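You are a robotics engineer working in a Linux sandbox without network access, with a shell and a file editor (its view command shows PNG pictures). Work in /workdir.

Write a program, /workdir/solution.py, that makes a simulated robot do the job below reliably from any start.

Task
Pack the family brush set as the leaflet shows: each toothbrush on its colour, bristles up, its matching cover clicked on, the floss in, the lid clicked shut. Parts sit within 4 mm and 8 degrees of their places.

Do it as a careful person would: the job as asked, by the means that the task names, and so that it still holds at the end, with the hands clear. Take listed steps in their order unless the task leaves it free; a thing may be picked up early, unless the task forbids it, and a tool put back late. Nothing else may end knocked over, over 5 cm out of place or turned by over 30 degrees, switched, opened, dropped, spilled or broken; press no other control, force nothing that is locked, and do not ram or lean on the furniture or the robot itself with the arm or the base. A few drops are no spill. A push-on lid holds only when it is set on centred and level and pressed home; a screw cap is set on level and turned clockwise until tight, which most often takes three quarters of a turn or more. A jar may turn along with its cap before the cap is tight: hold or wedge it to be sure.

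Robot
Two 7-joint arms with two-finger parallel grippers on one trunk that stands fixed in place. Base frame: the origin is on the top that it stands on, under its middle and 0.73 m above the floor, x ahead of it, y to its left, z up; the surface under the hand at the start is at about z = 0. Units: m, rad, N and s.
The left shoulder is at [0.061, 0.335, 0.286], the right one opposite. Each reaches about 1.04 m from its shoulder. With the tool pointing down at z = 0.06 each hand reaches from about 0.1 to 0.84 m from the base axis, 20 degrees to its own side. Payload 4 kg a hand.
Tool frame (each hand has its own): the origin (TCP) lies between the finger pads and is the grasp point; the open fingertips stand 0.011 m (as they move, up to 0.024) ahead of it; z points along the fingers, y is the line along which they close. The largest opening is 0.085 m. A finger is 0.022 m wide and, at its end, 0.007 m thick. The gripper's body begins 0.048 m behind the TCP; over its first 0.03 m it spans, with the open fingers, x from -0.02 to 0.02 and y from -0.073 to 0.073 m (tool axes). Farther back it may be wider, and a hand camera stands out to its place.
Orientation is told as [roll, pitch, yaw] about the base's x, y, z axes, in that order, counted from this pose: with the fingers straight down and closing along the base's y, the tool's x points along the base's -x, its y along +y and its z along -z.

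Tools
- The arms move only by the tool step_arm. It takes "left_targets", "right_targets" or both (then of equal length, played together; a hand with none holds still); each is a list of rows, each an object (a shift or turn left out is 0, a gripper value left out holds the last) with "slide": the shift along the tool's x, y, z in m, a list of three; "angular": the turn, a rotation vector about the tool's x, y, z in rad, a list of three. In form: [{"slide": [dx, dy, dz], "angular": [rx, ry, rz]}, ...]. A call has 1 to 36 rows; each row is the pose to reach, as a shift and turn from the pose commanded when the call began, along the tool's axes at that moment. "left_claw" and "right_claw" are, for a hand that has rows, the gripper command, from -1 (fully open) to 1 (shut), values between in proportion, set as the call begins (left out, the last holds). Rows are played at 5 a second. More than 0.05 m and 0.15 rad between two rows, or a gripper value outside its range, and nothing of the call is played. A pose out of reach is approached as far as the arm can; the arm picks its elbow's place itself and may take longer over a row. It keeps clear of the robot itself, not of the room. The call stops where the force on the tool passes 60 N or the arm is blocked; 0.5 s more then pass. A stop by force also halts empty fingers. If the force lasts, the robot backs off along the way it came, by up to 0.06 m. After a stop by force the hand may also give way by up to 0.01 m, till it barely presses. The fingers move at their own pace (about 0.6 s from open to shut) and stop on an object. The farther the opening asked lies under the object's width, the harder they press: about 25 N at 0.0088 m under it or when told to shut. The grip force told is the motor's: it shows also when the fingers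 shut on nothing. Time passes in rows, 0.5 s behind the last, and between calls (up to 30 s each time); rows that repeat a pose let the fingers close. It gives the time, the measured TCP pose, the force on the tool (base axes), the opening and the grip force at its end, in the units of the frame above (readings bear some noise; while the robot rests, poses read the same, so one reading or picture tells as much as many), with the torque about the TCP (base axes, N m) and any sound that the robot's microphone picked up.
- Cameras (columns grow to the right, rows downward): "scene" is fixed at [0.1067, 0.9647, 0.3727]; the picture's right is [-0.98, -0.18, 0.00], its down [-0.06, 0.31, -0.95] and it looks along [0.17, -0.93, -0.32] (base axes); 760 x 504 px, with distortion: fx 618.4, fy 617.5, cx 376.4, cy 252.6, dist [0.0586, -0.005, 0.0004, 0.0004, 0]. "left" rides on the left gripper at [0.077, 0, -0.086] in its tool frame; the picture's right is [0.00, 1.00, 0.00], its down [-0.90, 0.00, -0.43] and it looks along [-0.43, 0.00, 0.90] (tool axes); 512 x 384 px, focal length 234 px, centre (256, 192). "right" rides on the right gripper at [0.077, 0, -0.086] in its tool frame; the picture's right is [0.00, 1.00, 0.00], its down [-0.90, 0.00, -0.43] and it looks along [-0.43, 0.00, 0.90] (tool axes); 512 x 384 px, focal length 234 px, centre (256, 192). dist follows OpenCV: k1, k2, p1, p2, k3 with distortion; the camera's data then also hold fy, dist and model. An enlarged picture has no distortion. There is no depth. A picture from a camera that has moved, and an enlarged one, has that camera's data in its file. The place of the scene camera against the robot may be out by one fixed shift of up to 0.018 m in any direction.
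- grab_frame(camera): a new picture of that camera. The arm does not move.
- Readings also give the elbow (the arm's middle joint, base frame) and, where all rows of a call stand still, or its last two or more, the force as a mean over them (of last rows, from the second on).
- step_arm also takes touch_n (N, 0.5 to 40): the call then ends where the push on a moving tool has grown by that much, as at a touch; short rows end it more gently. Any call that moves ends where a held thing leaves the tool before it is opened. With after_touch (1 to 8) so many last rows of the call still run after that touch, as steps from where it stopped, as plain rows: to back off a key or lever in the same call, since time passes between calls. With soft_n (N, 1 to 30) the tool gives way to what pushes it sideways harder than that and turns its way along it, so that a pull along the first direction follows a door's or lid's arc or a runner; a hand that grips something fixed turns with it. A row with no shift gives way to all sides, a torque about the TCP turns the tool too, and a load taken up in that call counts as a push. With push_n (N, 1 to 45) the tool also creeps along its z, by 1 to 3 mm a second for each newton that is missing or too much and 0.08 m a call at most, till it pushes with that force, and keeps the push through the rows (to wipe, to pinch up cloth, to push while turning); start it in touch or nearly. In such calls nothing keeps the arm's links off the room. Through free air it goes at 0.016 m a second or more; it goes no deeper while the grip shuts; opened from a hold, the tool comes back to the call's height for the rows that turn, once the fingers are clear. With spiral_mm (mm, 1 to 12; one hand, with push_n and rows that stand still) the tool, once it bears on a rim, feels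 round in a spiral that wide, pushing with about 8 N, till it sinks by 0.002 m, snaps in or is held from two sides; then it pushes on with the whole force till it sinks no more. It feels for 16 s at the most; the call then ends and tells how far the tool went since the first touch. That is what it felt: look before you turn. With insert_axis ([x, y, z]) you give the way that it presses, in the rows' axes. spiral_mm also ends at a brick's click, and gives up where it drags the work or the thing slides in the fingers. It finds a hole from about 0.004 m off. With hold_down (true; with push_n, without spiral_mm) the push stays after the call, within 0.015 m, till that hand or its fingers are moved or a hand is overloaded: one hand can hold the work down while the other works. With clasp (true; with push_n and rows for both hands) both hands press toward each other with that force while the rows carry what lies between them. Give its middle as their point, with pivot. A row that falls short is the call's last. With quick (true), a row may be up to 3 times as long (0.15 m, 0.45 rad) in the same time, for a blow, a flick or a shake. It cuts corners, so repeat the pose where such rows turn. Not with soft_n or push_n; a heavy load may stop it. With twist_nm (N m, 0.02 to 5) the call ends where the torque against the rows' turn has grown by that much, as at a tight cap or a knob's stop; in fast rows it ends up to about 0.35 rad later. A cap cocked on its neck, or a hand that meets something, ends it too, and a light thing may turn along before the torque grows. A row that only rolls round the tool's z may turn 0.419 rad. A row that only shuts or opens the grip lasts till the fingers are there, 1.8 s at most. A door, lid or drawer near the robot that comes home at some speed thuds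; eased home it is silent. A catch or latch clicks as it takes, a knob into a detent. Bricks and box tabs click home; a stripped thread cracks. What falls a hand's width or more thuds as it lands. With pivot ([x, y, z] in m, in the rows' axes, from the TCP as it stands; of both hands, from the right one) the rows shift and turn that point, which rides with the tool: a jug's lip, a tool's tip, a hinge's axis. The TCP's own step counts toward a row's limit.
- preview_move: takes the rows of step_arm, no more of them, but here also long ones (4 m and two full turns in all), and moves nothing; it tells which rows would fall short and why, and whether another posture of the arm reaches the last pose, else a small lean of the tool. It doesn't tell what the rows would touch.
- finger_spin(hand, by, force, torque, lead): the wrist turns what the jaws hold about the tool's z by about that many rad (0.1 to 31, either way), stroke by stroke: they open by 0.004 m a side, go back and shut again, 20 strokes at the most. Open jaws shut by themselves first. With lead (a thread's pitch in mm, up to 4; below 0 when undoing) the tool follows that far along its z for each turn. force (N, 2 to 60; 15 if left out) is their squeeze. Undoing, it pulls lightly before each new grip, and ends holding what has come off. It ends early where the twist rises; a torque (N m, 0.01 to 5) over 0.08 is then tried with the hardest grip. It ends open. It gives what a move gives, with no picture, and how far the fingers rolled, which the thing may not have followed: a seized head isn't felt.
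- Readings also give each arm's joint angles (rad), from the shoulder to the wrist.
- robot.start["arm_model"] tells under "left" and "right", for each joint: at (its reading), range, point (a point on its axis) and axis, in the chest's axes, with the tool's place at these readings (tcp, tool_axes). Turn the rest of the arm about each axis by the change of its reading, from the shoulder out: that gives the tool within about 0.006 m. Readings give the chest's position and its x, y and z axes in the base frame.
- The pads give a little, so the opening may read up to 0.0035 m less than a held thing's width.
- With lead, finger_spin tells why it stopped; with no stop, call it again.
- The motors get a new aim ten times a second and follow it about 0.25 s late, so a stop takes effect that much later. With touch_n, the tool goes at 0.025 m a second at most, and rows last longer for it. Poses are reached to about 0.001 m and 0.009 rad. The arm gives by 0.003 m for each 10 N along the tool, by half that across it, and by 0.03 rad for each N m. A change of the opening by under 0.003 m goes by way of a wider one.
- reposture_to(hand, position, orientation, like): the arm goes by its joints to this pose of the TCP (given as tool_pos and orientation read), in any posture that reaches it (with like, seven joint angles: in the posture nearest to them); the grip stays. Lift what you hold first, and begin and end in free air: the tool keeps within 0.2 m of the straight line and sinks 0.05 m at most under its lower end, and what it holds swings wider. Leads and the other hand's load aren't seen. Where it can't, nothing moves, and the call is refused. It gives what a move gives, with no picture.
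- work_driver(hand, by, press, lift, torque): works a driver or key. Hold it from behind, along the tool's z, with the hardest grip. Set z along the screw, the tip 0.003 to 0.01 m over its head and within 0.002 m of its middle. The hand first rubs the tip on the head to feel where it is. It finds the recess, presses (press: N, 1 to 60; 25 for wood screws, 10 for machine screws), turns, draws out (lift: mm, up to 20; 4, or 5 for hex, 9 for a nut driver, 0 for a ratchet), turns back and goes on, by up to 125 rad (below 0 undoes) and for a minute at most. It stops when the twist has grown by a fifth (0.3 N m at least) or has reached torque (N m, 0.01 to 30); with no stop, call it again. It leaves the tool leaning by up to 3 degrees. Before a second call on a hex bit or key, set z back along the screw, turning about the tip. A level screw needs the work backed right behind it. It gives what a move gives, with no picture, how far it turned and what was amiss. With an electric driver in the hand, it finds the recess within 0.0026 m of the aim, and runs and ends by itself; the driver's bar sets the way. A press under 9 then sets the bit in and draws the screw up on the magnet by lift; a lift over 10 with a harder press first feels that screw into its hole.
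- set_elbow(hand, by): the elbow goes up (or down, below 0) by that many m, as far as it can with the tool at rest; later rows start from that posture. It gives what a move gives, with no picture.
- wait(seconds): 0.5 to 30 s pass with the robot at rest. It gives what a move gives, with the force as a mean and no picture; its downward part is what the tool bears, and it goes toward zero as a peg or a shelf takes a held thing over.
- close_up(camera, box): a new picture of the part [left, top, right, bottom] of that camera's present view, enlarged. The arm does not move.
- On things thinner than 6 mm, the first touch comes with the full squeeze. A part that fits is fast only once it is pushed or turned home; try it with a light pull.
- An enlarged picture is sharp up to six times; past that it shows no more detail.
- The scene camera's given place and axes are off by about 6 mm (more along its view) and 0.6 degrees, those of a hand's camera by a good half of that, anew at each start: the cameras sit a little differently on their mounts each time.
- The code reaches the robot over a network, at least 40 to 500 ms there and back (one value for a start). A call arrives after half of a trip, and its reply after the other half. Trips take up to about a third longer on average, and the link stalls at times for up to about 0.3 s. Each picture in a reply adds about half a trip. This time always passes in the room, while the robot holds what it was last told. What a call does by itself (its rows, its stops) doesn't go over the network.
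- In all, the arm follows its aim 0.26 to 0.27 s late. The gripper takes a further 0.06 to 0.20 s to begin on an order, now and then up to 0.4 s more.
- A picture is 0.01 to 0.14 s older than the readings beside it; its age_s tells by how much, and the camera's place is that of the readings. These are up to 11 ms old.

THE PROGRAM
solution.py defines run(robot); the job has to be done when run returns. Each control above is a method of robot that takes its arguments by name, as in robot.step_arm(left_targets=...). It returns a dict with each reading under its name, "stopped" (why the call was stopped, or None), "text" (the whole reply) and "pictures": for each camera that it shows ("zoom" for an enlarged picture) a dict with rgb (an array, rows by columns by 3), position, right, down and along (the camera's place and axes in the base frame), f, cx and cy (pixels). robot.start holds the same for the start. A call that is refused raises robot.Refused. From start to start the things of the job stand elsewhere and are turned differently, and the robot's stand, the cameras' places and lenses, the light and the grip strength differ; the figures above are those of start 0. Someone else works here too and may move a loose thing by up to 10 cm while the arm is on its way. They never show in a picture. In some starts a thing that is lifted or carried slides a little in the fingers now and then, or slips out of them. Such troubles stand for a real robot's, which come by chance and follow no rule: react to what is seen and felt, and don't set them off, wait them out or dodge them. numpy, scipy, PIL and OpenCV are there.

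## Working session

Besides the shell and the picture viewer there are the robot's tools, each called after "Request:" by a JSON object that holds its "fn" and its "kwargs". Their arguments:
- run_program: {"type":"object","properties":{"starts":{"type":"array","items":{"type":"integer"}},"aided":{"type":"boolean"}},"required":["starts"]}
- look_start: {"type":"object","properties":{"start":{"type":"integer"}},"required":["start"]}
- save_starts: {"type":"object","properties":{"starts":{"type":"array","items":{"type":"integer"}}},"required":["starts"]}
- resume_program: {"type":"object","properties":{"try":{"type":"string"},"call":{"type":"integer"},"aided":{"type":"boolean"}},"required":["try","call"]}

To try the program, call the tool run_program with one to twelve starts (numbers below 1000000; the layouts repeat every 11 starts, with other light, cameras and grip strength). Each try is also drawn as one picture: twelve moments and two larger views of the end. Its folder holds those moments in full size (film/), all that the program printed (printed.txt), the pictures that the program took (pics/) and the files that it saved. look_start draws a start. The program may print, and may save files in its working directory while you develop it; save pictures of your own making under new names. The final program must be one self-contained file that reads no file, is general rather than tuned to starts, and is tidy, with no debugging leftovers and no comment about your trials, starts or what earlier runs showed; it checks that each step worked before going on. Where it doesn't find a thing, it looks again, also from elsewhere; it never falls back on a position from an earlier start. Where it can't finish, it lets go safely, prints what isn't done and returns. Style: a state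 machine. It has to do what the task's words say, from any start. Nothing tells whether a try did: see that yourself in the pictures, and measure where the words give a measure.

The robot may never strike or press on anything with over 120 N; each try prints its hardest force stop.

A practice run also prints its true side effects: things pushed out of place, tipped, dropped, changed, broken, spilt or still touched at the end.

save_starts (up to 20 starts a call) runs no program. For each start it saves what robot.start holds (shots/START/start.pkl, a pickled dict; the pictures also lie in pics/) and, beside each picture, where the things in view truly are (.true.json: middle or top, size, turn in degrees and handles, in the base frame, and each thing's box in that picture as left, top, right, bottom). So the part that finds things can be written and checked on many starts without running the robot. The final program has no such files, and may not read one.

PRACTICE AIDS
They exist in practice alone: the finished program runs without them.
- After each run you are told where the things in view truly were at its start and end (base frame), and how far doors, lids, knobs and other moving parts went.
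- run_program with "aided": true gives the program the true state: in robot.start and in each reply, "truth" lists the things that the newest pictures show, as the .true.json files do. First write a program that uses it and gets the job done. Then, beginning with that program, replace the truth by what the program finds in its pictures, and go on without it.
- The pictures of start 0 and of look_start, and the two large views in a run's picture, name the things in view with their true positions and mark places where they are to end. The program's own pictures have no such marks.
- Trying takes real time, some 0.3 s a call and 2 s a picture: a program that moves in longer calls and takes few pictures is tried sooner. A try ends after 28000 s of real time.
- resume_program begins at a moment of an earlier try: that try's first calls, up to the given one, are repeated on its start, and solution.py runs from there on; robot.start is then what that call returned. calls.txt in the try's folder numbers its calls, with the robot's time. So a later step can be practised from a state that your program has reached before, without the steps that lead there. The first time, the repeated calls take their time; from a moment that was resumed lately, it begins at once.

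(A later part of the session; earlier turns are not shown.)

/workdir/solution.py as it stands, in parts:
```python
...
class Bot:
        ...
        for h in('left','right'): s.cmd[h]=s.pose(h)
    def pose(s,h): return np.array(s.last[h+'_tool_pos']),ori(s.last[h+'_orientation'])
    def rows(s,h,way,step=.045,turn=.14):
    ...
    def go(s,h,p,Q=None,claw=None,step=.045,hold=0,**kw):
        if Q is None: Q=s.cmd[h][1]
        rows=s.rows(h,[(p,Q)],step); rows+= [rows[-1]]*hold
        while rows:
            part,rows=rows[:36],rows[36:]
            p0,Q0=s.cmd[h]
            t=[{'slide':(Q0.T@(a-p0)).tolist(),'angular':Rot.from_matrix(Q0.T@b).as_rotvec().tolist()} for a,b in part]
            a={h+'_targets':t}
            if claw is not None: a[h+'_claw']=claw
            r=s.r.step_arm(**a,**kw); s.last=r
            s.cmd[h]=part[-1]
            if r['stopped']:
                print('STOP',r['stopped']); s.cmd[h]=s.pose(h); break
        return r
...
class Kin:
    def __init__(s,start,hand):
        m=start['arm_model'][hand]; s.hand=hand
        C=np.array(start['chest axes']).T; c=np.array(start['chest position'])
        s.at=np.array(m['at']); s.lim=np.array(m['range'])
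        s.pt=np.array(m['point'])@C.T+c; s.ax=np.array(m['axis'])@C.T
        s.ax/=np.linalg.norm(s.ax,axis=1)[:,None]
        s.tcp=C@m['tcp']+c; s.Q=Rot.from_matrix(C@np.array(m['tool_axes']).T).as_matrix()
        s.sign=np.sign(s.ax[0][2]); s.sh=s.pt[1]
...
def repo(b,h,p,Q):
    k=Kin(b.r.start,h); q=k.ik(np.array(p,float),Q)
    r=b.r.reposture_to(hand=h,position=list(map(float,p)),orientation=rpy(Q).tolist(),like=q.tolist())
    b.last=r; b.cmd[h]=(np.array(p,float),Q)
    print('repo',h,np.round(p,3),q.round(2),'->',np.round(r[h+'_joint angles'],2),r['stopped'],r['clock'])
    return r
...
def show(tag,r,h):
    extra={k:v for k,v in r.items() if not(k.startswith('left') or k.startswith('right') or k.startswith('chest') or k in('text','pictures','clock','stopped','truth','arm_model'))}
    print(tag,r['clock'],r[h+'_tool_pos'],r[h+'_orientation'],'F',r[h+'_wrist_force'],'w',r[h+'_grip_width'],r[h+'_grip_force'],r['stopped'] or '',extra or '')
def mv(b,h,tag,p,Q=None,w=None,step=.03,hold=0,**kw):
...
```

View /tmp/m.png

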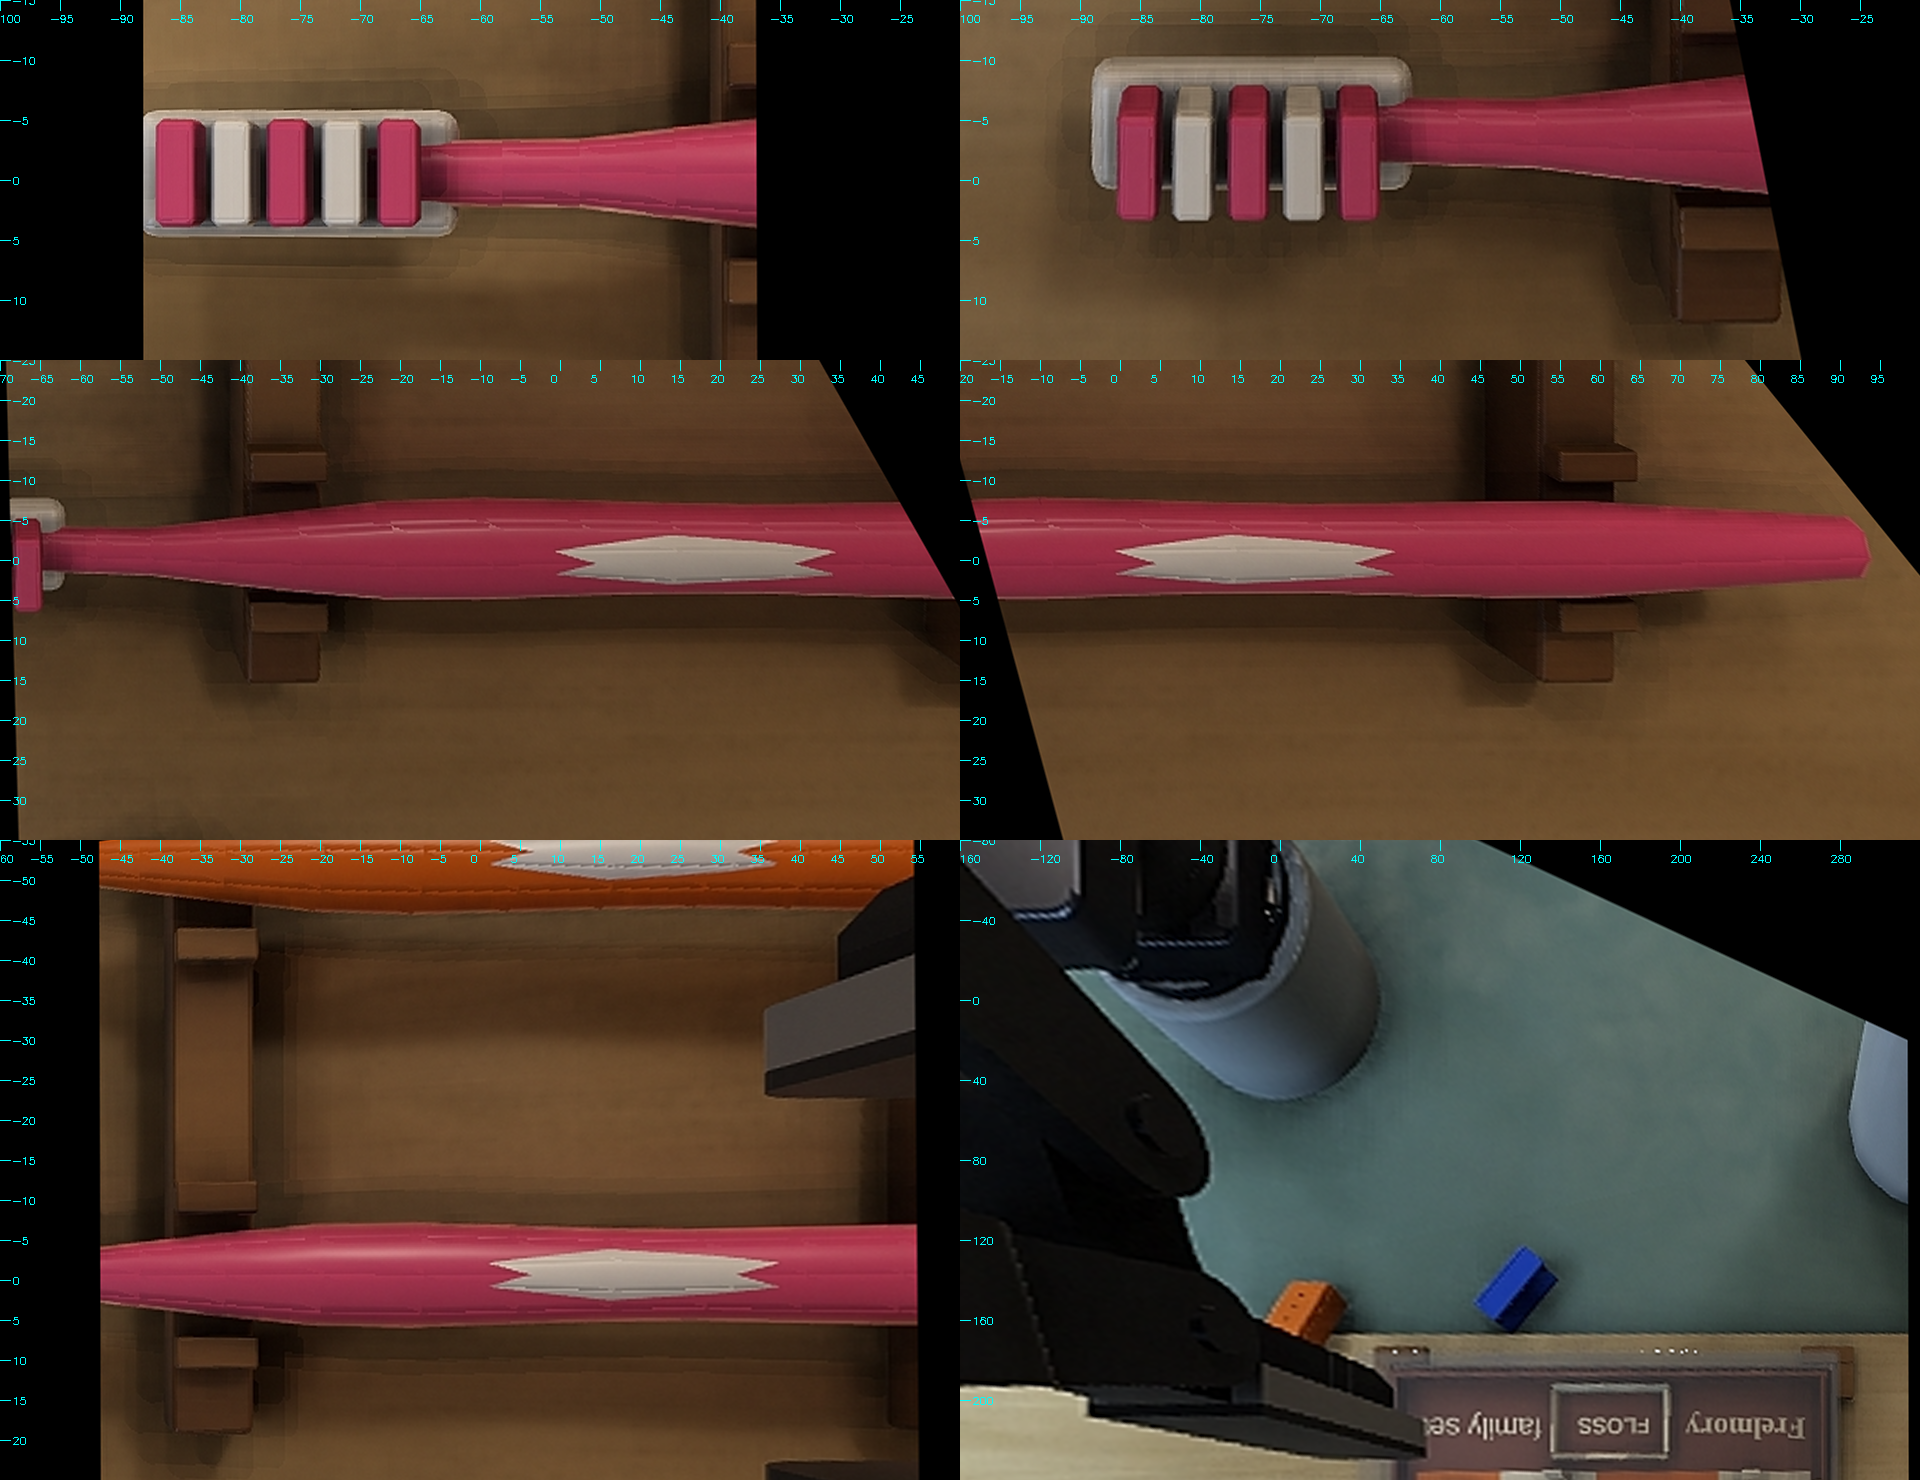

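```bash
cd /workdir; mkdir -p src; cat > src/10_geometry.py <<'EOF'
"""Packs the family brush set: brushes, head covers, floss, lid.

Lengths are in metres and angles in radians; poses are 4 x 4 matrices. The case's frame has its origin on the
table under the case's middle, x across the lanes (away from the floss pocket) and y from the heads to the tails.
A part's frame has its origin in the part's middle, x along it and z out of its top.
"""
import itertools
from dataclasses import dataclass, field

import cv2
import numpy as np
from scipy import ndimage
from scipy.optimize import least_squares
from scipy.spatial import cKDTree
from scipy.spatial.transform import Rotation

MM = 1e-3
X, Y, Z = np.eye(3)


class Setback(Exception):
    """A step did not work; the job goes on by looking again."""


# ---------------------------------------------------------------------------------------------------- geometry

def shift(x=0.0, y=0.0, z=0.0):
    pose = np.eye(4)
    pose[:3, 3] = x, y, z
    return pose


def turn(vector):
    pose = np.eye(4)
    pose[:3, :3] = cv2.Rodrigues(np.asarray(vector, float))[0]
    return pose


def placed(pose, position):
    pose = pose.copy()
    pose[:3, 3] = position
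    return pose


def nudged(pose, step):
    """The pose shifted by step[:3] and turned by step[3:], both along its own axes."""
    return pose @ placed(turn(step[3:]), step[:3])


def inverse(pose):
    result = np.eye(4)
    result[:3, :3] = pose[:3, :3].T
    result[:3, 3] = -pose[:3, :3].T @ pose[:3, 3]
    return result


def apply(pose, points):
    return np.asarray(points) @ pose[:3, :3].T + pose[:3, 3]


def rotation_vector(pose):
    return Rotation.from_matrix(pose[:3, :3]).as_rotvec()


def gap(first, second):
    """Distance and angle between two poses."""
    between = inverse(first) @ second
    return np.linalg.norm(between[:3, 3]), np.arccos(np.clip((np.trace(between) - 2) / 2, -1, 1))


def unit(vector):
    return vector / np.maximum(np.linalg.norm(vector, axis=-1, keepdims=True), 1e-12)


def wrap(angle):
    return (angle + np.pi) % (2 * np.pi) - np.pi


def swing(source, target):
    """The rotation vector of the shortest turn from one direction to another."""
    axis = np.cross(source, target)
    return unit(axis) * np.arctan2(np.linalg.norm(axis), source @ target)


def heading(pose):
    return np.arctan2(pose[1, 0], pose[0, 0])


def tilt(pose):
    return np.arccos(np.clip(pose[2, 2], -1, 1))


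def corners(x, y, z):
    """The corners of a box given by three ranges in millimetres."""
    return np.array(list(itertools.product(x, y, z)), float) * MM


DOWN = np.diag([-1.0, 1.0, -1.0, 1.0])
HALF_TURN = turn(np.pi * Z)


def tool_pose(position, yaw, pitch=0.0):
    """A tool that points down; a positive pitch lifts its camera."""
    return placed(turn(yaw * Z) @ turn(pitch * Y) @ DOWN, position)


def lean_and_yaw(tool):
    lean = swing(-Z, tool[:3, 2])
    return lean, heading(turn(-lean) @ tool @ DOWN)


EOF
cat > src/30_motion.py <<'EOF'
# ------------------------------------------------------------------------------------------------ room and arms

WIDE_OPEN = 0.085
CAMERA_ON_TOOL = np.array([[0, -0.9029, -0.4299, 0.077], [1, 0, 0, 0], [0, -0.4299, 0.9029, -0.086], [0, 0, 0, 1]])
TOOL_LENGTH, UPPER_ARM, FOREARM = 0.3095, 0.4208, 0.3143
NEAR_REACH, FAR_REACH = 0.257, 0.718


def fingertip(opening):
    """How far the fingertips stand ahead of the tool's origin."""
    return 0.024 - 0.93 * (0.057 - np.sqrt(0.057 ** 2 - (opening / 2 - 0.005) ** 2))


def lattice(x, y, z, spacing):
    axes = [np.linspace(low, high, 1 + int(np.ceil((high - low) / spacing))) for low, high in (x, y, z)]
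    return np.stack(np.meshgrid(*axes), -1).reshape(-1, 3)


@functools.lru_cache(maxsize=None)
def hand_points(narrow, wide):
    """Points on the fingers and on the rest of a hand whose opening moves between two widths."""
    fingers, body = [], []
    for opening in (narrow, wide):
        inner, tip = opening / 2, fingertip(opening)
        for back, thickness in ((0, 7.2), (9, 13), (22, 15)):
            height = (tip - back * MM,) * 2
            fingers.append(lattice((-0.0113, 0.0113), (inner, inner + thickness * MM), height, 0.003))
        body.append(lattice((-0.018, 0.018), (inner, inner + 0.026), (tip - 0.04,) * 2, 0.013))
    body.append(lattice((-0.02, 0.02), (0, 0.073), (-0.078, -0.048), 0.02))
    body.append(lattice((0.066, 0.098), (0, 0.012), (-0.111, -0.081), 0.016))
    body.append(lattice((0.04, 0.08), (0, 0.045), (-0.18, -0.145), 0.025))
    around = np.linspace(0, np.pi, 7)
    for back in np.arange(0.085, 0.37, 0.03):
        radius = 0.04 if back < 0.13 else 0.048 if back < 0.25 else 0.065
        body.append(np.c_[radius * np.cos(around), radius * np.sin(around), np.full(len(around), -back)])
    return tuple(np.concatenate(side + [points * (1, -1, 1) for points in side]) for side in (fingers, body))


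class Relief:
    """The height of everything on the table, as a map with one cell a millimetre."""
    ORIGIN, SIZE = np.array([-0.2, -0.9]), (1100, 1800)

    def __init__(self, solids):
        self.height = np.zeros(self.SIZE, np.float32)
        for solid in sorted(solids, key=lambda points: points[:, 2].max()):
            cells = np.round((solid[:, 1::-1] - self.ORIGIN[::-1]) / MM).astype(np.int32)
            cv2.fillConvexPoly(self.height, cv2.convexHull(cells), float(solid[:, 2].max()))
        self.padded = cv2.dilate(self.height, np.ones((13, 13), np.uint8)) + 0.004

    def cells(self, points):
        cells = np.clip(np.round((points[..., :2] - self.ORIGIN) / MM).astype(int), 0, np.subtract(self.SIZE, 1))
        return cells[..., 0], cells[..., 1]

    def clearance(self, points, padded=False):
        return float((points[:, 2] - (self.padded if padded else self.height)[self.cells(points)]).min())

    def fits(self, tool, narrow, wide=None, spare=0.001):
        fingers, body = hand_points(round(narrow, 3), round(wide or narrow, 3))
        return self.clearance(apply(tool, fingers)) >= spare and self.clearance(apply(tool, body), True) >= 0

    def passes(self, tool, opening, load=None):
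        """Whether the hand, with the points of its load, has room to travel through this pose."""
        points = np.concatenate(hand_points(round(opening, 3), round(opening, 3)) + (() if load is None else (load,)))
        return self.clearance(apply(tool, points), True) >= 0.002


class Arm:
    """One arm. Every move is reckoned from the measured pose and checked on arrival."""

    def __init__(self, link, name):
        self.link, self.name = link, name
        start, model = link.reply, link.reply["arm_model"][name]
        self.shoulder = np.array(model["point"][1]) @ np.array(start["chest axes"]) + start["chest position"]
        self.sense = np.sign(model["axis"][0][2])
        self.mount = np.eye(4)
        self.case = None

    def reading(self, name):
        return self.link.reply[f"{self.name}_{name}"]

    @property
    def pose(self):
        angles = Rotation.from_euler("xyz", self.reading("orientation"))
        return placed(turn(angles.as_rotvec()) @ DOWN, self.reading("tool_pos"))

    @property
    def opening(self):
        return self.reading("grip_width")

    @property
    def force(self):
        return np.array(self.reading("wrist_force"))

    def wrist(self, tool):
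        return tool[:3, 3] - TOOL_LENGTH * tool[:3, 2] - self.shoulder

    def bearing(self, tool):
        wrist = self.wrist(tool)
        return np.arctan2(wrist[1], wrist[0])

    def twist(self, tool):
        """The last joint's angle for this pose, counted from the middle of its range."""
        return wrap(lean_and_yaw(tool)[1] - self.bearing(tool) - np.pi)

    def posture(self, tool):
        """Rough joint angles for this pose, with the elbow up."""
        wrist, bearing = self.wrist(tool), self.bearing(tool)
        elbow = np.arccos(np.clip((wrist @ wrist - UPPER_ARM ** 2 - FOREARM ** 2) / (2 * UPPER_ARM * FOREARM), -1, 1))
        shoulder = (np.arctan2(np.hypot(*wrist[:2]), wrist[2])
                    - np.arctan2(FOREARM * np.sin(elbow), UPPER_ARM + FOREARM * np.cos(elbow)))
        slope = shoulder + elbow
        forearm = np.array([np.sin(slope) * np.cos(bearing), np.sin(slope) * np.sin(bearing), np.cos(slope)])
        bend = np.arccos(np.clip(forearm @ tool[:3, 2], -1, 1))
        return [self.sense * bearing, shoulder, 0.0, elbow, 0.0, bend, self.sense * self.twist(tool)]

    def strain(self, tool):
        """Zero for an easy pose, more near the arm's limits, infinite beyond them."""
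        reach = np.linalg.norm(self.wrist(tool))
        if not NEAR_REACH <= reach <= FAR_REACH:
            return np.inf
        joints = self.posture(tool)
        margins = np.array([(reach - NEAR_REACH) / 0.04, (FAR_REACH - reach) / 0.03,
                            (1.95 - joints[5]) / 0.2, (2.9 - abs(joints[6])) / 0.4])
        return np.inf if margins.min() < 0 else float(np.maximum(1 - margins, 0).sum())

    def way(self, stations, stride=0.04, swivel=0.13):
        """Rows from the present pose through the stations, turning the way that the wrist allows."""
        here, rows = self.pose, []
        joint = self.sense * self.reading("joint angles")[6]
        twist = joint + wrap(self.twist(here) - joint)
        for station in stations:
            (lean, yaw), (next_lean, next_yaw) = lean_and_yaw(here), lean_and_yaw(station)
            spin = self.twist(station) - twist + wrap(self.bearing(station) - self.bearing(here))
            if gap(here, station)[1] < 0.1:
                spin = wrap(next_yaw - yaw)
            distance = np.linalg.norm(station[:3, 3] - here[:3, 3])
            count = int(np.ceil(max(distance / stride, np.hypot(spin, np.linalg.norm(next_lean - lean)) / swivel, 1)))
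            for share in np.arange(1, count + 1) / count:
                row = placed(turn(lean + share * (next_lean - lean)) @ turn((yaw + share * spin) * Z) @ DOWN,
                             here[:3, 3] + share * (station[:3, 3] - here[:3, 3]))
                wrist = self.wrist(row)
                lack = np.sqrt(max(NEAR_REACH ** 2 - wrist[2] ** 2, 0)) - np.hypot(*wrist[:2])
                if lack > 0 and share < 1 and distance > 0.08:
                    row[:2, 3] += lack * unit(wrist[:2])
                rows.append(row)
            twist += spin - wrap(self.bearing(station) - self.bearing(here))
            here = station
        return rows

    def targets(self, rows):
        back = inverse(self.pose)
        return {f"{self.name}_targets": [{"slide": (back @ row)[:3, 3].tolist(),
                                          "angular": rotation_vector(back @ row).tolist()} for row in rows]}

    def reaches(self, rows):
        keep = np.unique(np.linspace(0, len(rows) - 1, min(len(rows), 36)).round().astype(int))
        try:
            return "fall short" not in self.link.robot.preview_move(**self.targets([rows[i] for i in keep]))["text"]
        except self.link.robot.Refused:
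            return False

    def play(self, rows, opening=None, **options):
        """Plays the rows; returns why they were stopped, or None."""
        if opening is not None:
            options[f"{self.name}_claw"] = float(np.clip(1 - 2 * opening / WIDE_OPEN, -1, 1))
        for first in range(0, len(rows), 36):
            part = rows[first:first + 36]
            stopped = self.link.call("step_arm", **self.targets(part), **options)["stopped"]
            if stopped:
                return stopped
            if first + 36 < len(rows):
                self.expect(part[-1])
        return None

    def expect(self, tool):
        distance, angle = gap(self.pose, tool)
        if distance > 0.004 or angle > 0.03:
            raise Setback(f"the {self.name} arm fell short by {distance / MM:.0f} mm and {np.degrees(angle):.0f} degrees")

    def follow(self, rows, opening=None):
        stopped = self.play(rows, opening)
        if stopped:
            raise Setback(stopped)
        self.expect(rows[-1])

    def move(self, *stations, opening=None, stride=0.02):
        self.follow(self.way(stations, stride), opening)

    def feel(self, tool, force, stride):
        """Moves until the pose is reached or the tool meets something; tells whether it met something."""
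        stopped = self.play(self.way([tool], stride, 0.03), touch_n=force)
        if stopped and "left the tool" in stopped:
            raise Setback(stopped)
        return bool(stopped)

    def set_fingers(self, opening):
        self.play([self.pose], opening)


class Link:
    """The robot, with its newest readings and the sounds heard so far."""

    def __init__(self, robot):
        self.robot, self.reply, self.sounds = robot, dict(robot.start), []

    def call(self, control, **arguments):
        try:
            reply = getattr(self.robot, control)(**arguments)
        except self.robot.Refused as refusal:
            raise Setback(f"{control} was refused: {refusal}") from None
        self.reply.update(reply)
        if reply.get("heard"):
            self.sounds.append(reply["heard"])
        return reply


EOF
sed -i 's/^import itertools/import functools\nimport itertools/' src/10_geometry.py
cat > dev/exp2.py <<'EOF'
import pickle
def show(tag,a):
    r=a.link.reply; h=a.name
    print(tag,r['clock'],r[h+'_tool_pos'],r[h+'_orientation'],'F',r[h+'_wrist_force'],'w',r[h+'_grip_width'],r[h+'_grip_force'],r['stopped'] or '',a.link.sounds or ''); a.link.sounds.clear()
def tr(a,*names):
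    r=a.link.robot.grab_frame(camera=a.name); out=None
    for t in r['truth']:
        if t['name'] in names: print('   T',t['name'],t['centre'],t['yaw'],t['tilt'],t['foot_top_z']); out=np.array(t['centre']),np.radians(t['yaw'])
    return out
def near(yaw,ref): return (yaw-ref+np.pi/2)%np.pi-np.pi/2+ref
def zoom(a,P,k):
    d=apply(inverse(a.pose@CAMERA_ON_TOOL),P); u,v=233.5*d[:2]/d[2]+[256,192]; w,hh=256/k,192/k
    u=np.clip(u,w,512-w); v=np.clip(v,hh,384-hh)
    return a.link.robot.close_up(camera=a.name,box=[int(u-w),int(v-hh),int(u-w)+int(2*w),int(v-hh)+int(2*hh)])['pictures']['zoom']
def tipat(P,yaw,pitch=0,w=.012): return tool_pose(P,yaw,pitch)@shift(0,0,-fingertip(w))
def up(a,d): a.move(shift(0,0,d)@a.pose)
EOF
cat src/10* src/30* dev/exp2.py > solution.py; cat >> solution.py <<'EOF'
def run(robot):
    link=Link(robot); L,R=Arm(link,'left'),Arm(link,'right'); H=np.pi/2
    def brush(a,name,x0,x1,pit):
        a.move(tipat([x0,.434,.09],H,pit),opening=.03,stride=.04); c,y=tr(a,name)
        a.move(tipat([x0,.434,.019],H,pit)); a.set_fingers(0); up(a,.03)
        a.move(tipat([x1,.175,.05],H,pit),stride=.04); a.feel(tipat([x1,.175,.017],H,pit),2,.002); show('seat',a)
        a.set_fingers(.02); up(a,.06); tr(a,name)
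    def cover(a,name,x1,P,yaw):
        a.move(tool_pose(P+[.12],yaw),opening=.032,stride=.04); c,y=tr(a,name)
        a.move(tool_pose([c[0],c[1],.09],near(y,yaw))); c,y=tr(a,name)
        a.move(tipat([c[0],c[1],c[2]],near(y,yaw))); a.set_fingers(0); show('grip',a); up(a,.035)
        a.move(tool_pose([x1,.095,.07],yaw),stride=.04); tr(a,name)
        a.move(tool_pose([x1,.095,.056],yaw)); a.feel(tool_pose([x1,.095,.045],yaw),3,.001); show('touch',a)
        for k in range(6):
            a.play([shift(0,0,-.002)@a.pose]*3); show('press',a)
        a.play([shift(0,0,a.force[2]/2500)@a.pose]*3); show('ease',a)
        a.play([shift(0,0,.002)@a.pose]*3); show('pull',a)
        a.play([shift(0,0,.004)@a.pose]*3); show('pull',a); tr(a,name,name.replace('head cover','toothbrush'))
        a.feel(shift(0,0,-.008)@a.pose,3,.001); show('touch',a)
        a.set_fingers(.023); show('open',a); up(a,.05); tr(a,name)
    R.move(tool_pose([.2,-.5,.3],-H),stride=.04)
    L.move(tool_pose([.35,.46,.25],H),stride=.04); brush(L,'pink toothbrush',.365,.3077,0)
    L.move(tool_pose([.35,.4,.25],H),tool_pose([.2,.635,.3],-H),stride=.04)
    R.move(tool_pose([.28,.1,.2],H),stride=.04); brush(R,'green toothbrush',.215,.2777,-.3)
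    cover(R,'green head cover',.2777,[.39,.25],-H)
    # tilted pink: vertical grasp, set down
    a=R; a.move(tool_pose([.42,.17,.12],-.9),opening=.04); c,y=tr(a,'pink head cover')
    a.move(tool_pose([c[0],c[1],.09],near(y,-.9))); a.feel(tipat([c[0],c[1],c[2]-.004],near(y,-.9)),4,.005); show('down',a); a.set_fingers(0); show('grip',a); up(a,.04)
    tr(a,'pink head cover'); zoom(a,apply(a.pose,[0,0,.02]),3)
    a.move(tool_pose([.41,.05,.08],-H)); a.feel(tool_pose([.41,.05,.036],-H),2,.002); show('touch',a); a.set_fingers(.04); up(a,.05); tr(a,'pink head cover')
    cover(R,'pink head cover',.3077,[.41,.05],-H)
    # flip blue: top faces 230 deg
    yaw=np.radians(50); a.move(tool_pose([.2,.1,.13],yaw-.9),opening=.05); c,y=tr(a,'blue head cover')
    yaw=np.radians(-130)
    a.move(tool_pose([c[0],c[1],.09],yaw)); c,y=tr(a,'blue head cover')
    a.move(tool_pose([c[0],c[1],.07],yaw,.9)); a.feel(tipat([c[0],c[1],.0115],yaw,.9,.036),4,.005); show('down',a); a.set_fingers(0); show('grip',a); up(a,.05)
    tr(a,'blue head cover'); zoom(a,apply(a.pose,[0,0,.02]),3)
    a.move(tool_pose([.40,.03,.08],-H,-.5)); tr(a,'blue head cover'); a.feel(tipat([.40,.03,.017],-H,-.5,.036),2,.002); show('touch',a); a.set_fingers(.05); up(a,.06); tr(a,'blue head cover')
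EOF
```

```text
(no output)
```

Request:
{"fn": "run_program", "kwargs": {"starts": [0], "aided": true}}

```text
start 0: the program ran to its end; ended at 180 s after 104 calls; force stops 0; side effects: none; picture: runs/008_start0/film.png
truly, at the start (base frame, m): blue toothbrush middle [0.265, 0.429, 0.026], turned -90.0 degrees; pink toothbrush middle [0.365, 0.429, 0.026], turned -90.0 degrees; green toothbrush middle [0.215, 0.429, 0.026], turned -90.0 degrees; orange toothbrush middle [0.315, 0.429, 0.026], turned -90.0 degrees; floss dispenser middle [0.433, 0.367, 0.019], turned -70.0 degrees; blue head cover middle [0.149, 0.122, 0.01], turned 140.0 degrees; pink head cover middle [0.456, 0.17, 0.015], turned 127.0 degrees; green head cover middle [0.417, 0.235, 0.017], turned 87.0 degrees; orange head cover middle [0.164, 0.023, 0.015], turned 177.0 degrees; brush case lid middle [0.345, -0.161, 0.032], turned 28.0 degrees; brush case middle [0.275, 0.17, 0.019], turned -90.0 degrees; brush set board middle [0.31, 0.17, 0.012], turned -90.0 degrees; brush set leaflet middle [0.606, 0.216, 0.133], turned -87.0 degrees
truly, at the end (base frame, m): blue toothbrush middle [0.265, 0.429, 0.026], turned -90.0 degrees; pink toothbrush middle [0.308, 0.17, 0.026], turned -90.0 degrees; green toothbrush middle [0.278, 0.17, 0.026], turned -91.0 degrees; orange toothbrush middle [0.315, 0.429, 0.026], turned -90.0 degrees; floss dispenser middle [0.433, 0.367, 0.019], turned -70.0 degrees; blue head cover middle [0.149, 0.122, 0.01], turned 140.0 degrees; pink head cover middle [0.308, 0.096, 0.029], turned 90.0 degrees; green head cover middle [0.277, 0.093, 0.028], turned 90.0 degrees; orange head cover middle [0.164, 0.023, 0.015], turned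 177.0 degrees; brush case lid middle [0.345, -0.161, 0.032], turned 28.0 degrees; brush set board middle [0.31, 0.17, 0.012], turned -90.0 degrees; brush case middle [0.275, 0.17, 0.019], turned -90.0 degrees; brush set leaflet middle [0.606, 0.216, 0.133], turned -87.0 degrees
, 0.017] 86.0 0 [0.01, 0.024]
   T pink head cover [0.407, 0.055, 0.017] 86.0 0 [0.01, 0.024]
grip 123.8 [0.4064, 0.0549, 0.0411] [0.0, 0.002, -1.646] F [-0.4, -0.4, 0.2] w 0.0193 24.9  
   T pink head cover [0.307, 0.095, 0.044] 90.0 0 [0.037, 0.051]
touch 129.8 [0.3081, 0.0951, 0.0537] [-0.002, 0.003, -1.572] F [-0.2, -0.6, 1.4] w 0.0189 25.4 stopped in row 5 (right hand): the force on the tool changed by as much as was asked; the commanded pose now lies on the row's line, as far along as the tool got 
press 131.2 [0.3082, 0.0954, 0.0535] [-0.002, 0.003, -1.572] F [-0.1, -0.1, 4.3] w 0.0189 24.8  
press 132.6 [0.308, 0.0958, 0.0534] [0.0, 0.005, -1.572] F [1.4, -1.4, 5.6] w 0.0189 24.6  
press 134.0 [0.3082, 0.0961, 0.0532] [0.002, 0.007, -1.572] F [1.5, -0.7, 8.8] w 0.0189 25.3  
press 135.3 [0.3079, 0.0968, 0.0516] [0.002, 0.007, -1.572] F [-0.2, -0.2, 9.7] w 0.0189 24.5  
press 136.7 [0.3079, 0.0971, 0.0513] [0.004, 0.007, -1.571] F [-0.5, -1.4, 13.3] w 0.0189 24.3  
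press 138.2 [0.3082, 0.0973, 0.0512] [0.004, 0.011, -1.571] F [-0.7, -1.6, 18.3] w 0.0189 24.8  
ease 139.6 [0.3074, 0.0965, 0.0518] [0.005, 0.002, -1.571] F [1.1, 0.0, 5.4] w 0.0189 24.8  
pull 141.1 [0.3077, 0.0958, 0.0519] [0.003, 0.0, -1.571] F [0.3, 0.4, 3.9] w 0.0189 25.0  
pull 142.5 [0.3073, 0.0953, 0.0553] [0.004, -0.002, -1.571] F [0.0, 0.0, 0.2] w 0.0189 24.0  
   T pink toothbrush [0.308, 0.17, 0.026] -90.0 0 [0.02, 0.031]
   T pink head cover [0.307, 0.096, 0.031] 90.0 0 [0.024, 0.037]
touch 144.5 [0.3076, 0.0955, 0.0538] [0.004, 0.0, -1.571] F [-0.3, -0.3, 0.7] w 0.0189 24.7 stopped in row 4 (right hand): the force on the tool changed by as much as was asked; the commanded pose now lies on the row's line, as far along as the tool got 
open 146.0 [0.3075, 0.0955, 0.0537] [0.004, 0.0, -1.571] F [-0.1, 0.2, 0.2] w 0.0231 0.2  
   T pink head cover [0.308, 0.096, 0.029] 90.0 0 [0.022, 0.036]
   T blue head cover [0.149, 0.122, 0.01] 140.0 90 [0.0, 0.019]
   T blue head cover [0.149, 0.122, 0.01] 140.0 90 [0.0, 0.019]
down 163.2 [0.1418, 0.115, 0.0474] [0.004, 0.901, -2.267] F [-0.2, -0.6, -0.2] w 0.0502 0.0  
grip 164.5 [0.1419, 0.1151, 0.0474] [0.002, 0.899, -2.267] F [0.0, 0.0, 1.0] w 0.0 20.2  
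   T blue head cover [0.149, 0.122, 0.01] 140.0 90 [0.0, 0.019]
   T blue head cover [0.149, 0.122, 0.01] 140.0 90 [0.0, 0.019]
touch 176.9 [0.4003, 0.042, 0.0367] [0.005, -0.497, -1.572] F [-0.3, -0.4, -0.2] w 0.0 20.0  
   T blue head cover [0.149, 0.122, 0.01] 140.0 90 [0.0, 0.019]
```

```bash
cd /workdir; R=$(ls -d runs/* | tail -1); cat $R/printed.txt | cut -c1-220 | head -42
```

```text
   T pink toothbrush [0.365, 0.429, 0.026] -90.0 0 [0.02, 0.031]
seat 26.5 [0.3086, 0.1754, 0.0433] [-0.002, 0.002, 1.569] F [0.3, -0.6, 0.5] w 0.012 25.6 stopped in row 18 (left hand): the force on the tool changed by as much as was asked; the commanded pose now lies on the row's lin
   T pink toothbrush [0.309, 0.17, 0.026] -90.0 0 [0.02, 0.031]
   T green toothbrush [0.215, 0.429, 0.026] -90.0 0 [0.02, 0.031]
seat 57.1 [0.2779, 0.1679, 0.0432] [-0.005, -0.302, 1.572] F [0.3, 0.4, 1.1] w 0.0121 24.5 stopped in row 16 (right hand): the force on the tool changed by as much as was asked; the commanded pose now lies on the row's l
   T green toothbrush [0.279, 0.171, 0.026] -90.0 0 [0.02, 0.031]
   T green head cover [0.417, 0.235, 0.017] 87.0 0 [0.01, 0.024]
   T green head cover [0.417, 0.235, 0.017] 87.0 0 [0.01, 0.024]
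grip 71.1 [0.4171, 0.2352, 0.041] [0.002, -0.002, -1.623] F [-1.2, 0.0, 0.4] w 0.0188 24.9  
   T green head cover [0.28, 0.096, 0.045] 90.0 0 [0.038, 0.052]
touch 78.1 [0.2771, 0.0947, 0.0542] [0.004, 0.005, -1.566] F [0.7, 0.4, 0.9] w 0.0188 24.5 stopped in row 5 (right hand): the force on the tool changed by as much as was asked; the commanded pose now lies on the row's li
press 79.5 [0.2772, 0.0949, 0.054] [0.004, 0.005, -1.566] F [0.3, -0.5, 4.4] w 0.0188 24.6  
press 80.8 [0.2773, 0.0955, 0.0541] [0.004, 0.005, -1.566] F [-0.1, -1.5, 8.2] w 0.0188 24.7  
press 82.2 [0.2775, 0.0954, 0.0527] [0.007, 0.007, -1.566] F [-1.0, -1.8, 10.0] w 0.0188 25.0  ['snap']
press 83.7 [0.2775, 0.0957, 0.0527] [0.007, 0.007, -1.566] F [-0.4, -0.4, 11.5] w 0.0188 24.8  
press 85.1 [0.2775, 0.0959, 0.0527] [0.007, 0.009, -1.566] F [-1.1, -2.0, 15.6] w 0.0188 24.6  
press 86.5 [0.2776, 0.0962, 0.0527] [0.007, 0.009, -1.566] F [0.4, -1.2, 19.4] w 0.0188 24.9  
ease 87.9 [0.2775, 0.0958, 0.0529] [0.005, 0.009, -1.566] F [-0.3, 0.3, 5.5] w 0.0188 24.9  
pull 89.3 [0.2772, 0.0951, 0.053] [0.003, 0.006, -1.565] F [1.1, 0.6, 2.1] w 0.0188 25.2  
pull 91.4 [0.2772, 0.0933, 0.056] [0.003, 0.006, -1.565] F [0.3, 0.0, 0.2] w 0.0188 25.6  
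   T green toothbrush [0.278, 0.17, 0.029] -91.0 0 [0.023, 0.035]
   T green head cover [0.277, 0.093, 0.031] 90.0 0 [0.024, 0.038]
touch 93.5 [0.2767, 0.0934, 0.053] [0.003, 0.006, -1.565] F [-0.7, -0.4, 0.2] w 0.0188 25.2 stopped in row 5 (right hand): the force on the tool changed by as much as was asked; the commanded pose now lies on the row's l
open 94.9 [0.2767, 0.0932, 0.0529] [0.002, 0.004, -1.571] F [0.5, 0.1, 0.6] w 0.0231 0.0  
   T green head cover [0.277, 0.093, 0.028] 90.0 0 [0.021, 0.035]
   T pink head cover [0.456, 0.17, 0.015] 127.0 27 [0.0, 0.029]
down 104.3 [0.4557, 0.1695, 0.0351] [0.002, -0.005, -0.927] F [-0.3, -0.7, -0.1] w 0.0404 0.1  
grip 105.5 [0.4556, 0.1695, 0.0355] [0.002, -0.005, -0.927] F [0.3, 0.1, -0.1] w 0.0223 24.2  
   T pink head cover [0.455, 0.171, 0.055] 126.0 27 [0.04, 0.069]
touch 114.3 [0.4101, 0.0505, 0.0454] [-0.004, -0.002, -1.572] F [-1.0, 0.1, 0.3] w 0.0223 24.7 stopped in row 20 (right hand): the force on the tool changed by as much as was asked; the commanded pose now lies on the row
   T pink head cover [0.407, 0.055, 0.017] 86.0 0 [0.01, 0.024]
   T pink head cover [0.407, 0.055, 0.017] 86.0 0 [0.01, 0.024]
   T pink head cover [0.407, 0.055, 0.017] 86.0 0 [0.01, 0.024]
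grip 123.8 [0.4064, 0.0549, 0.0411] [0.0, 0.002, -1.646] F [-0.4, -0.4, 0.2] w 0.0193 24.9  
   T pink head cover [0.307, 0.095, 0.044] 90.0 0 [0.037, 0.051]
touch 129.8 [0.3081, 0.0951, 0.0537] [-0.002, 0.003, -1.572] F [-0.2, -0.6, 1.4] w 0.0189 25.4 stopped in row 5 (right hand): the force on the tool changed by as much as was asked; the commanded pose now lies on the row'
press 131.2 [0.3082, 0.0954, 0.0535] [-0.002, 0.003, -1.572] F [-0.1, -0.1, 4.3] w 0.0189 24.8  
press 132.6 [0.308, 0.0958, 0.0534] [0.0, 0.005, -1.572] F [1.4, -1.4, 5.6] w 0.0189 24.6  
press 134.0 [0.3082, 0.0961, 0.0532] [0.002, 0.007, -1.572] F [1.5, -0.7, 8.8] w 0.0189 25.3  
press 135.3 [0.3079, 0.0968, 0.0516] [0.002, 0.007, -1.572] F [-0.2, -0.2, 9.7] w 0.0189 24.5  
press 136.7 [0.3079, 0.0971, 0.0513] [0.004, 0.007, -1.571] F [-0.5, -1.4, 13.3] w 0.0189 24.3  
press 138.2 [0.3082, 0.0973, 0.0512] [0.004, 0.011, -1.571] F [-0.7, -1.6, 18.3] w 0.0189 24.8  
```

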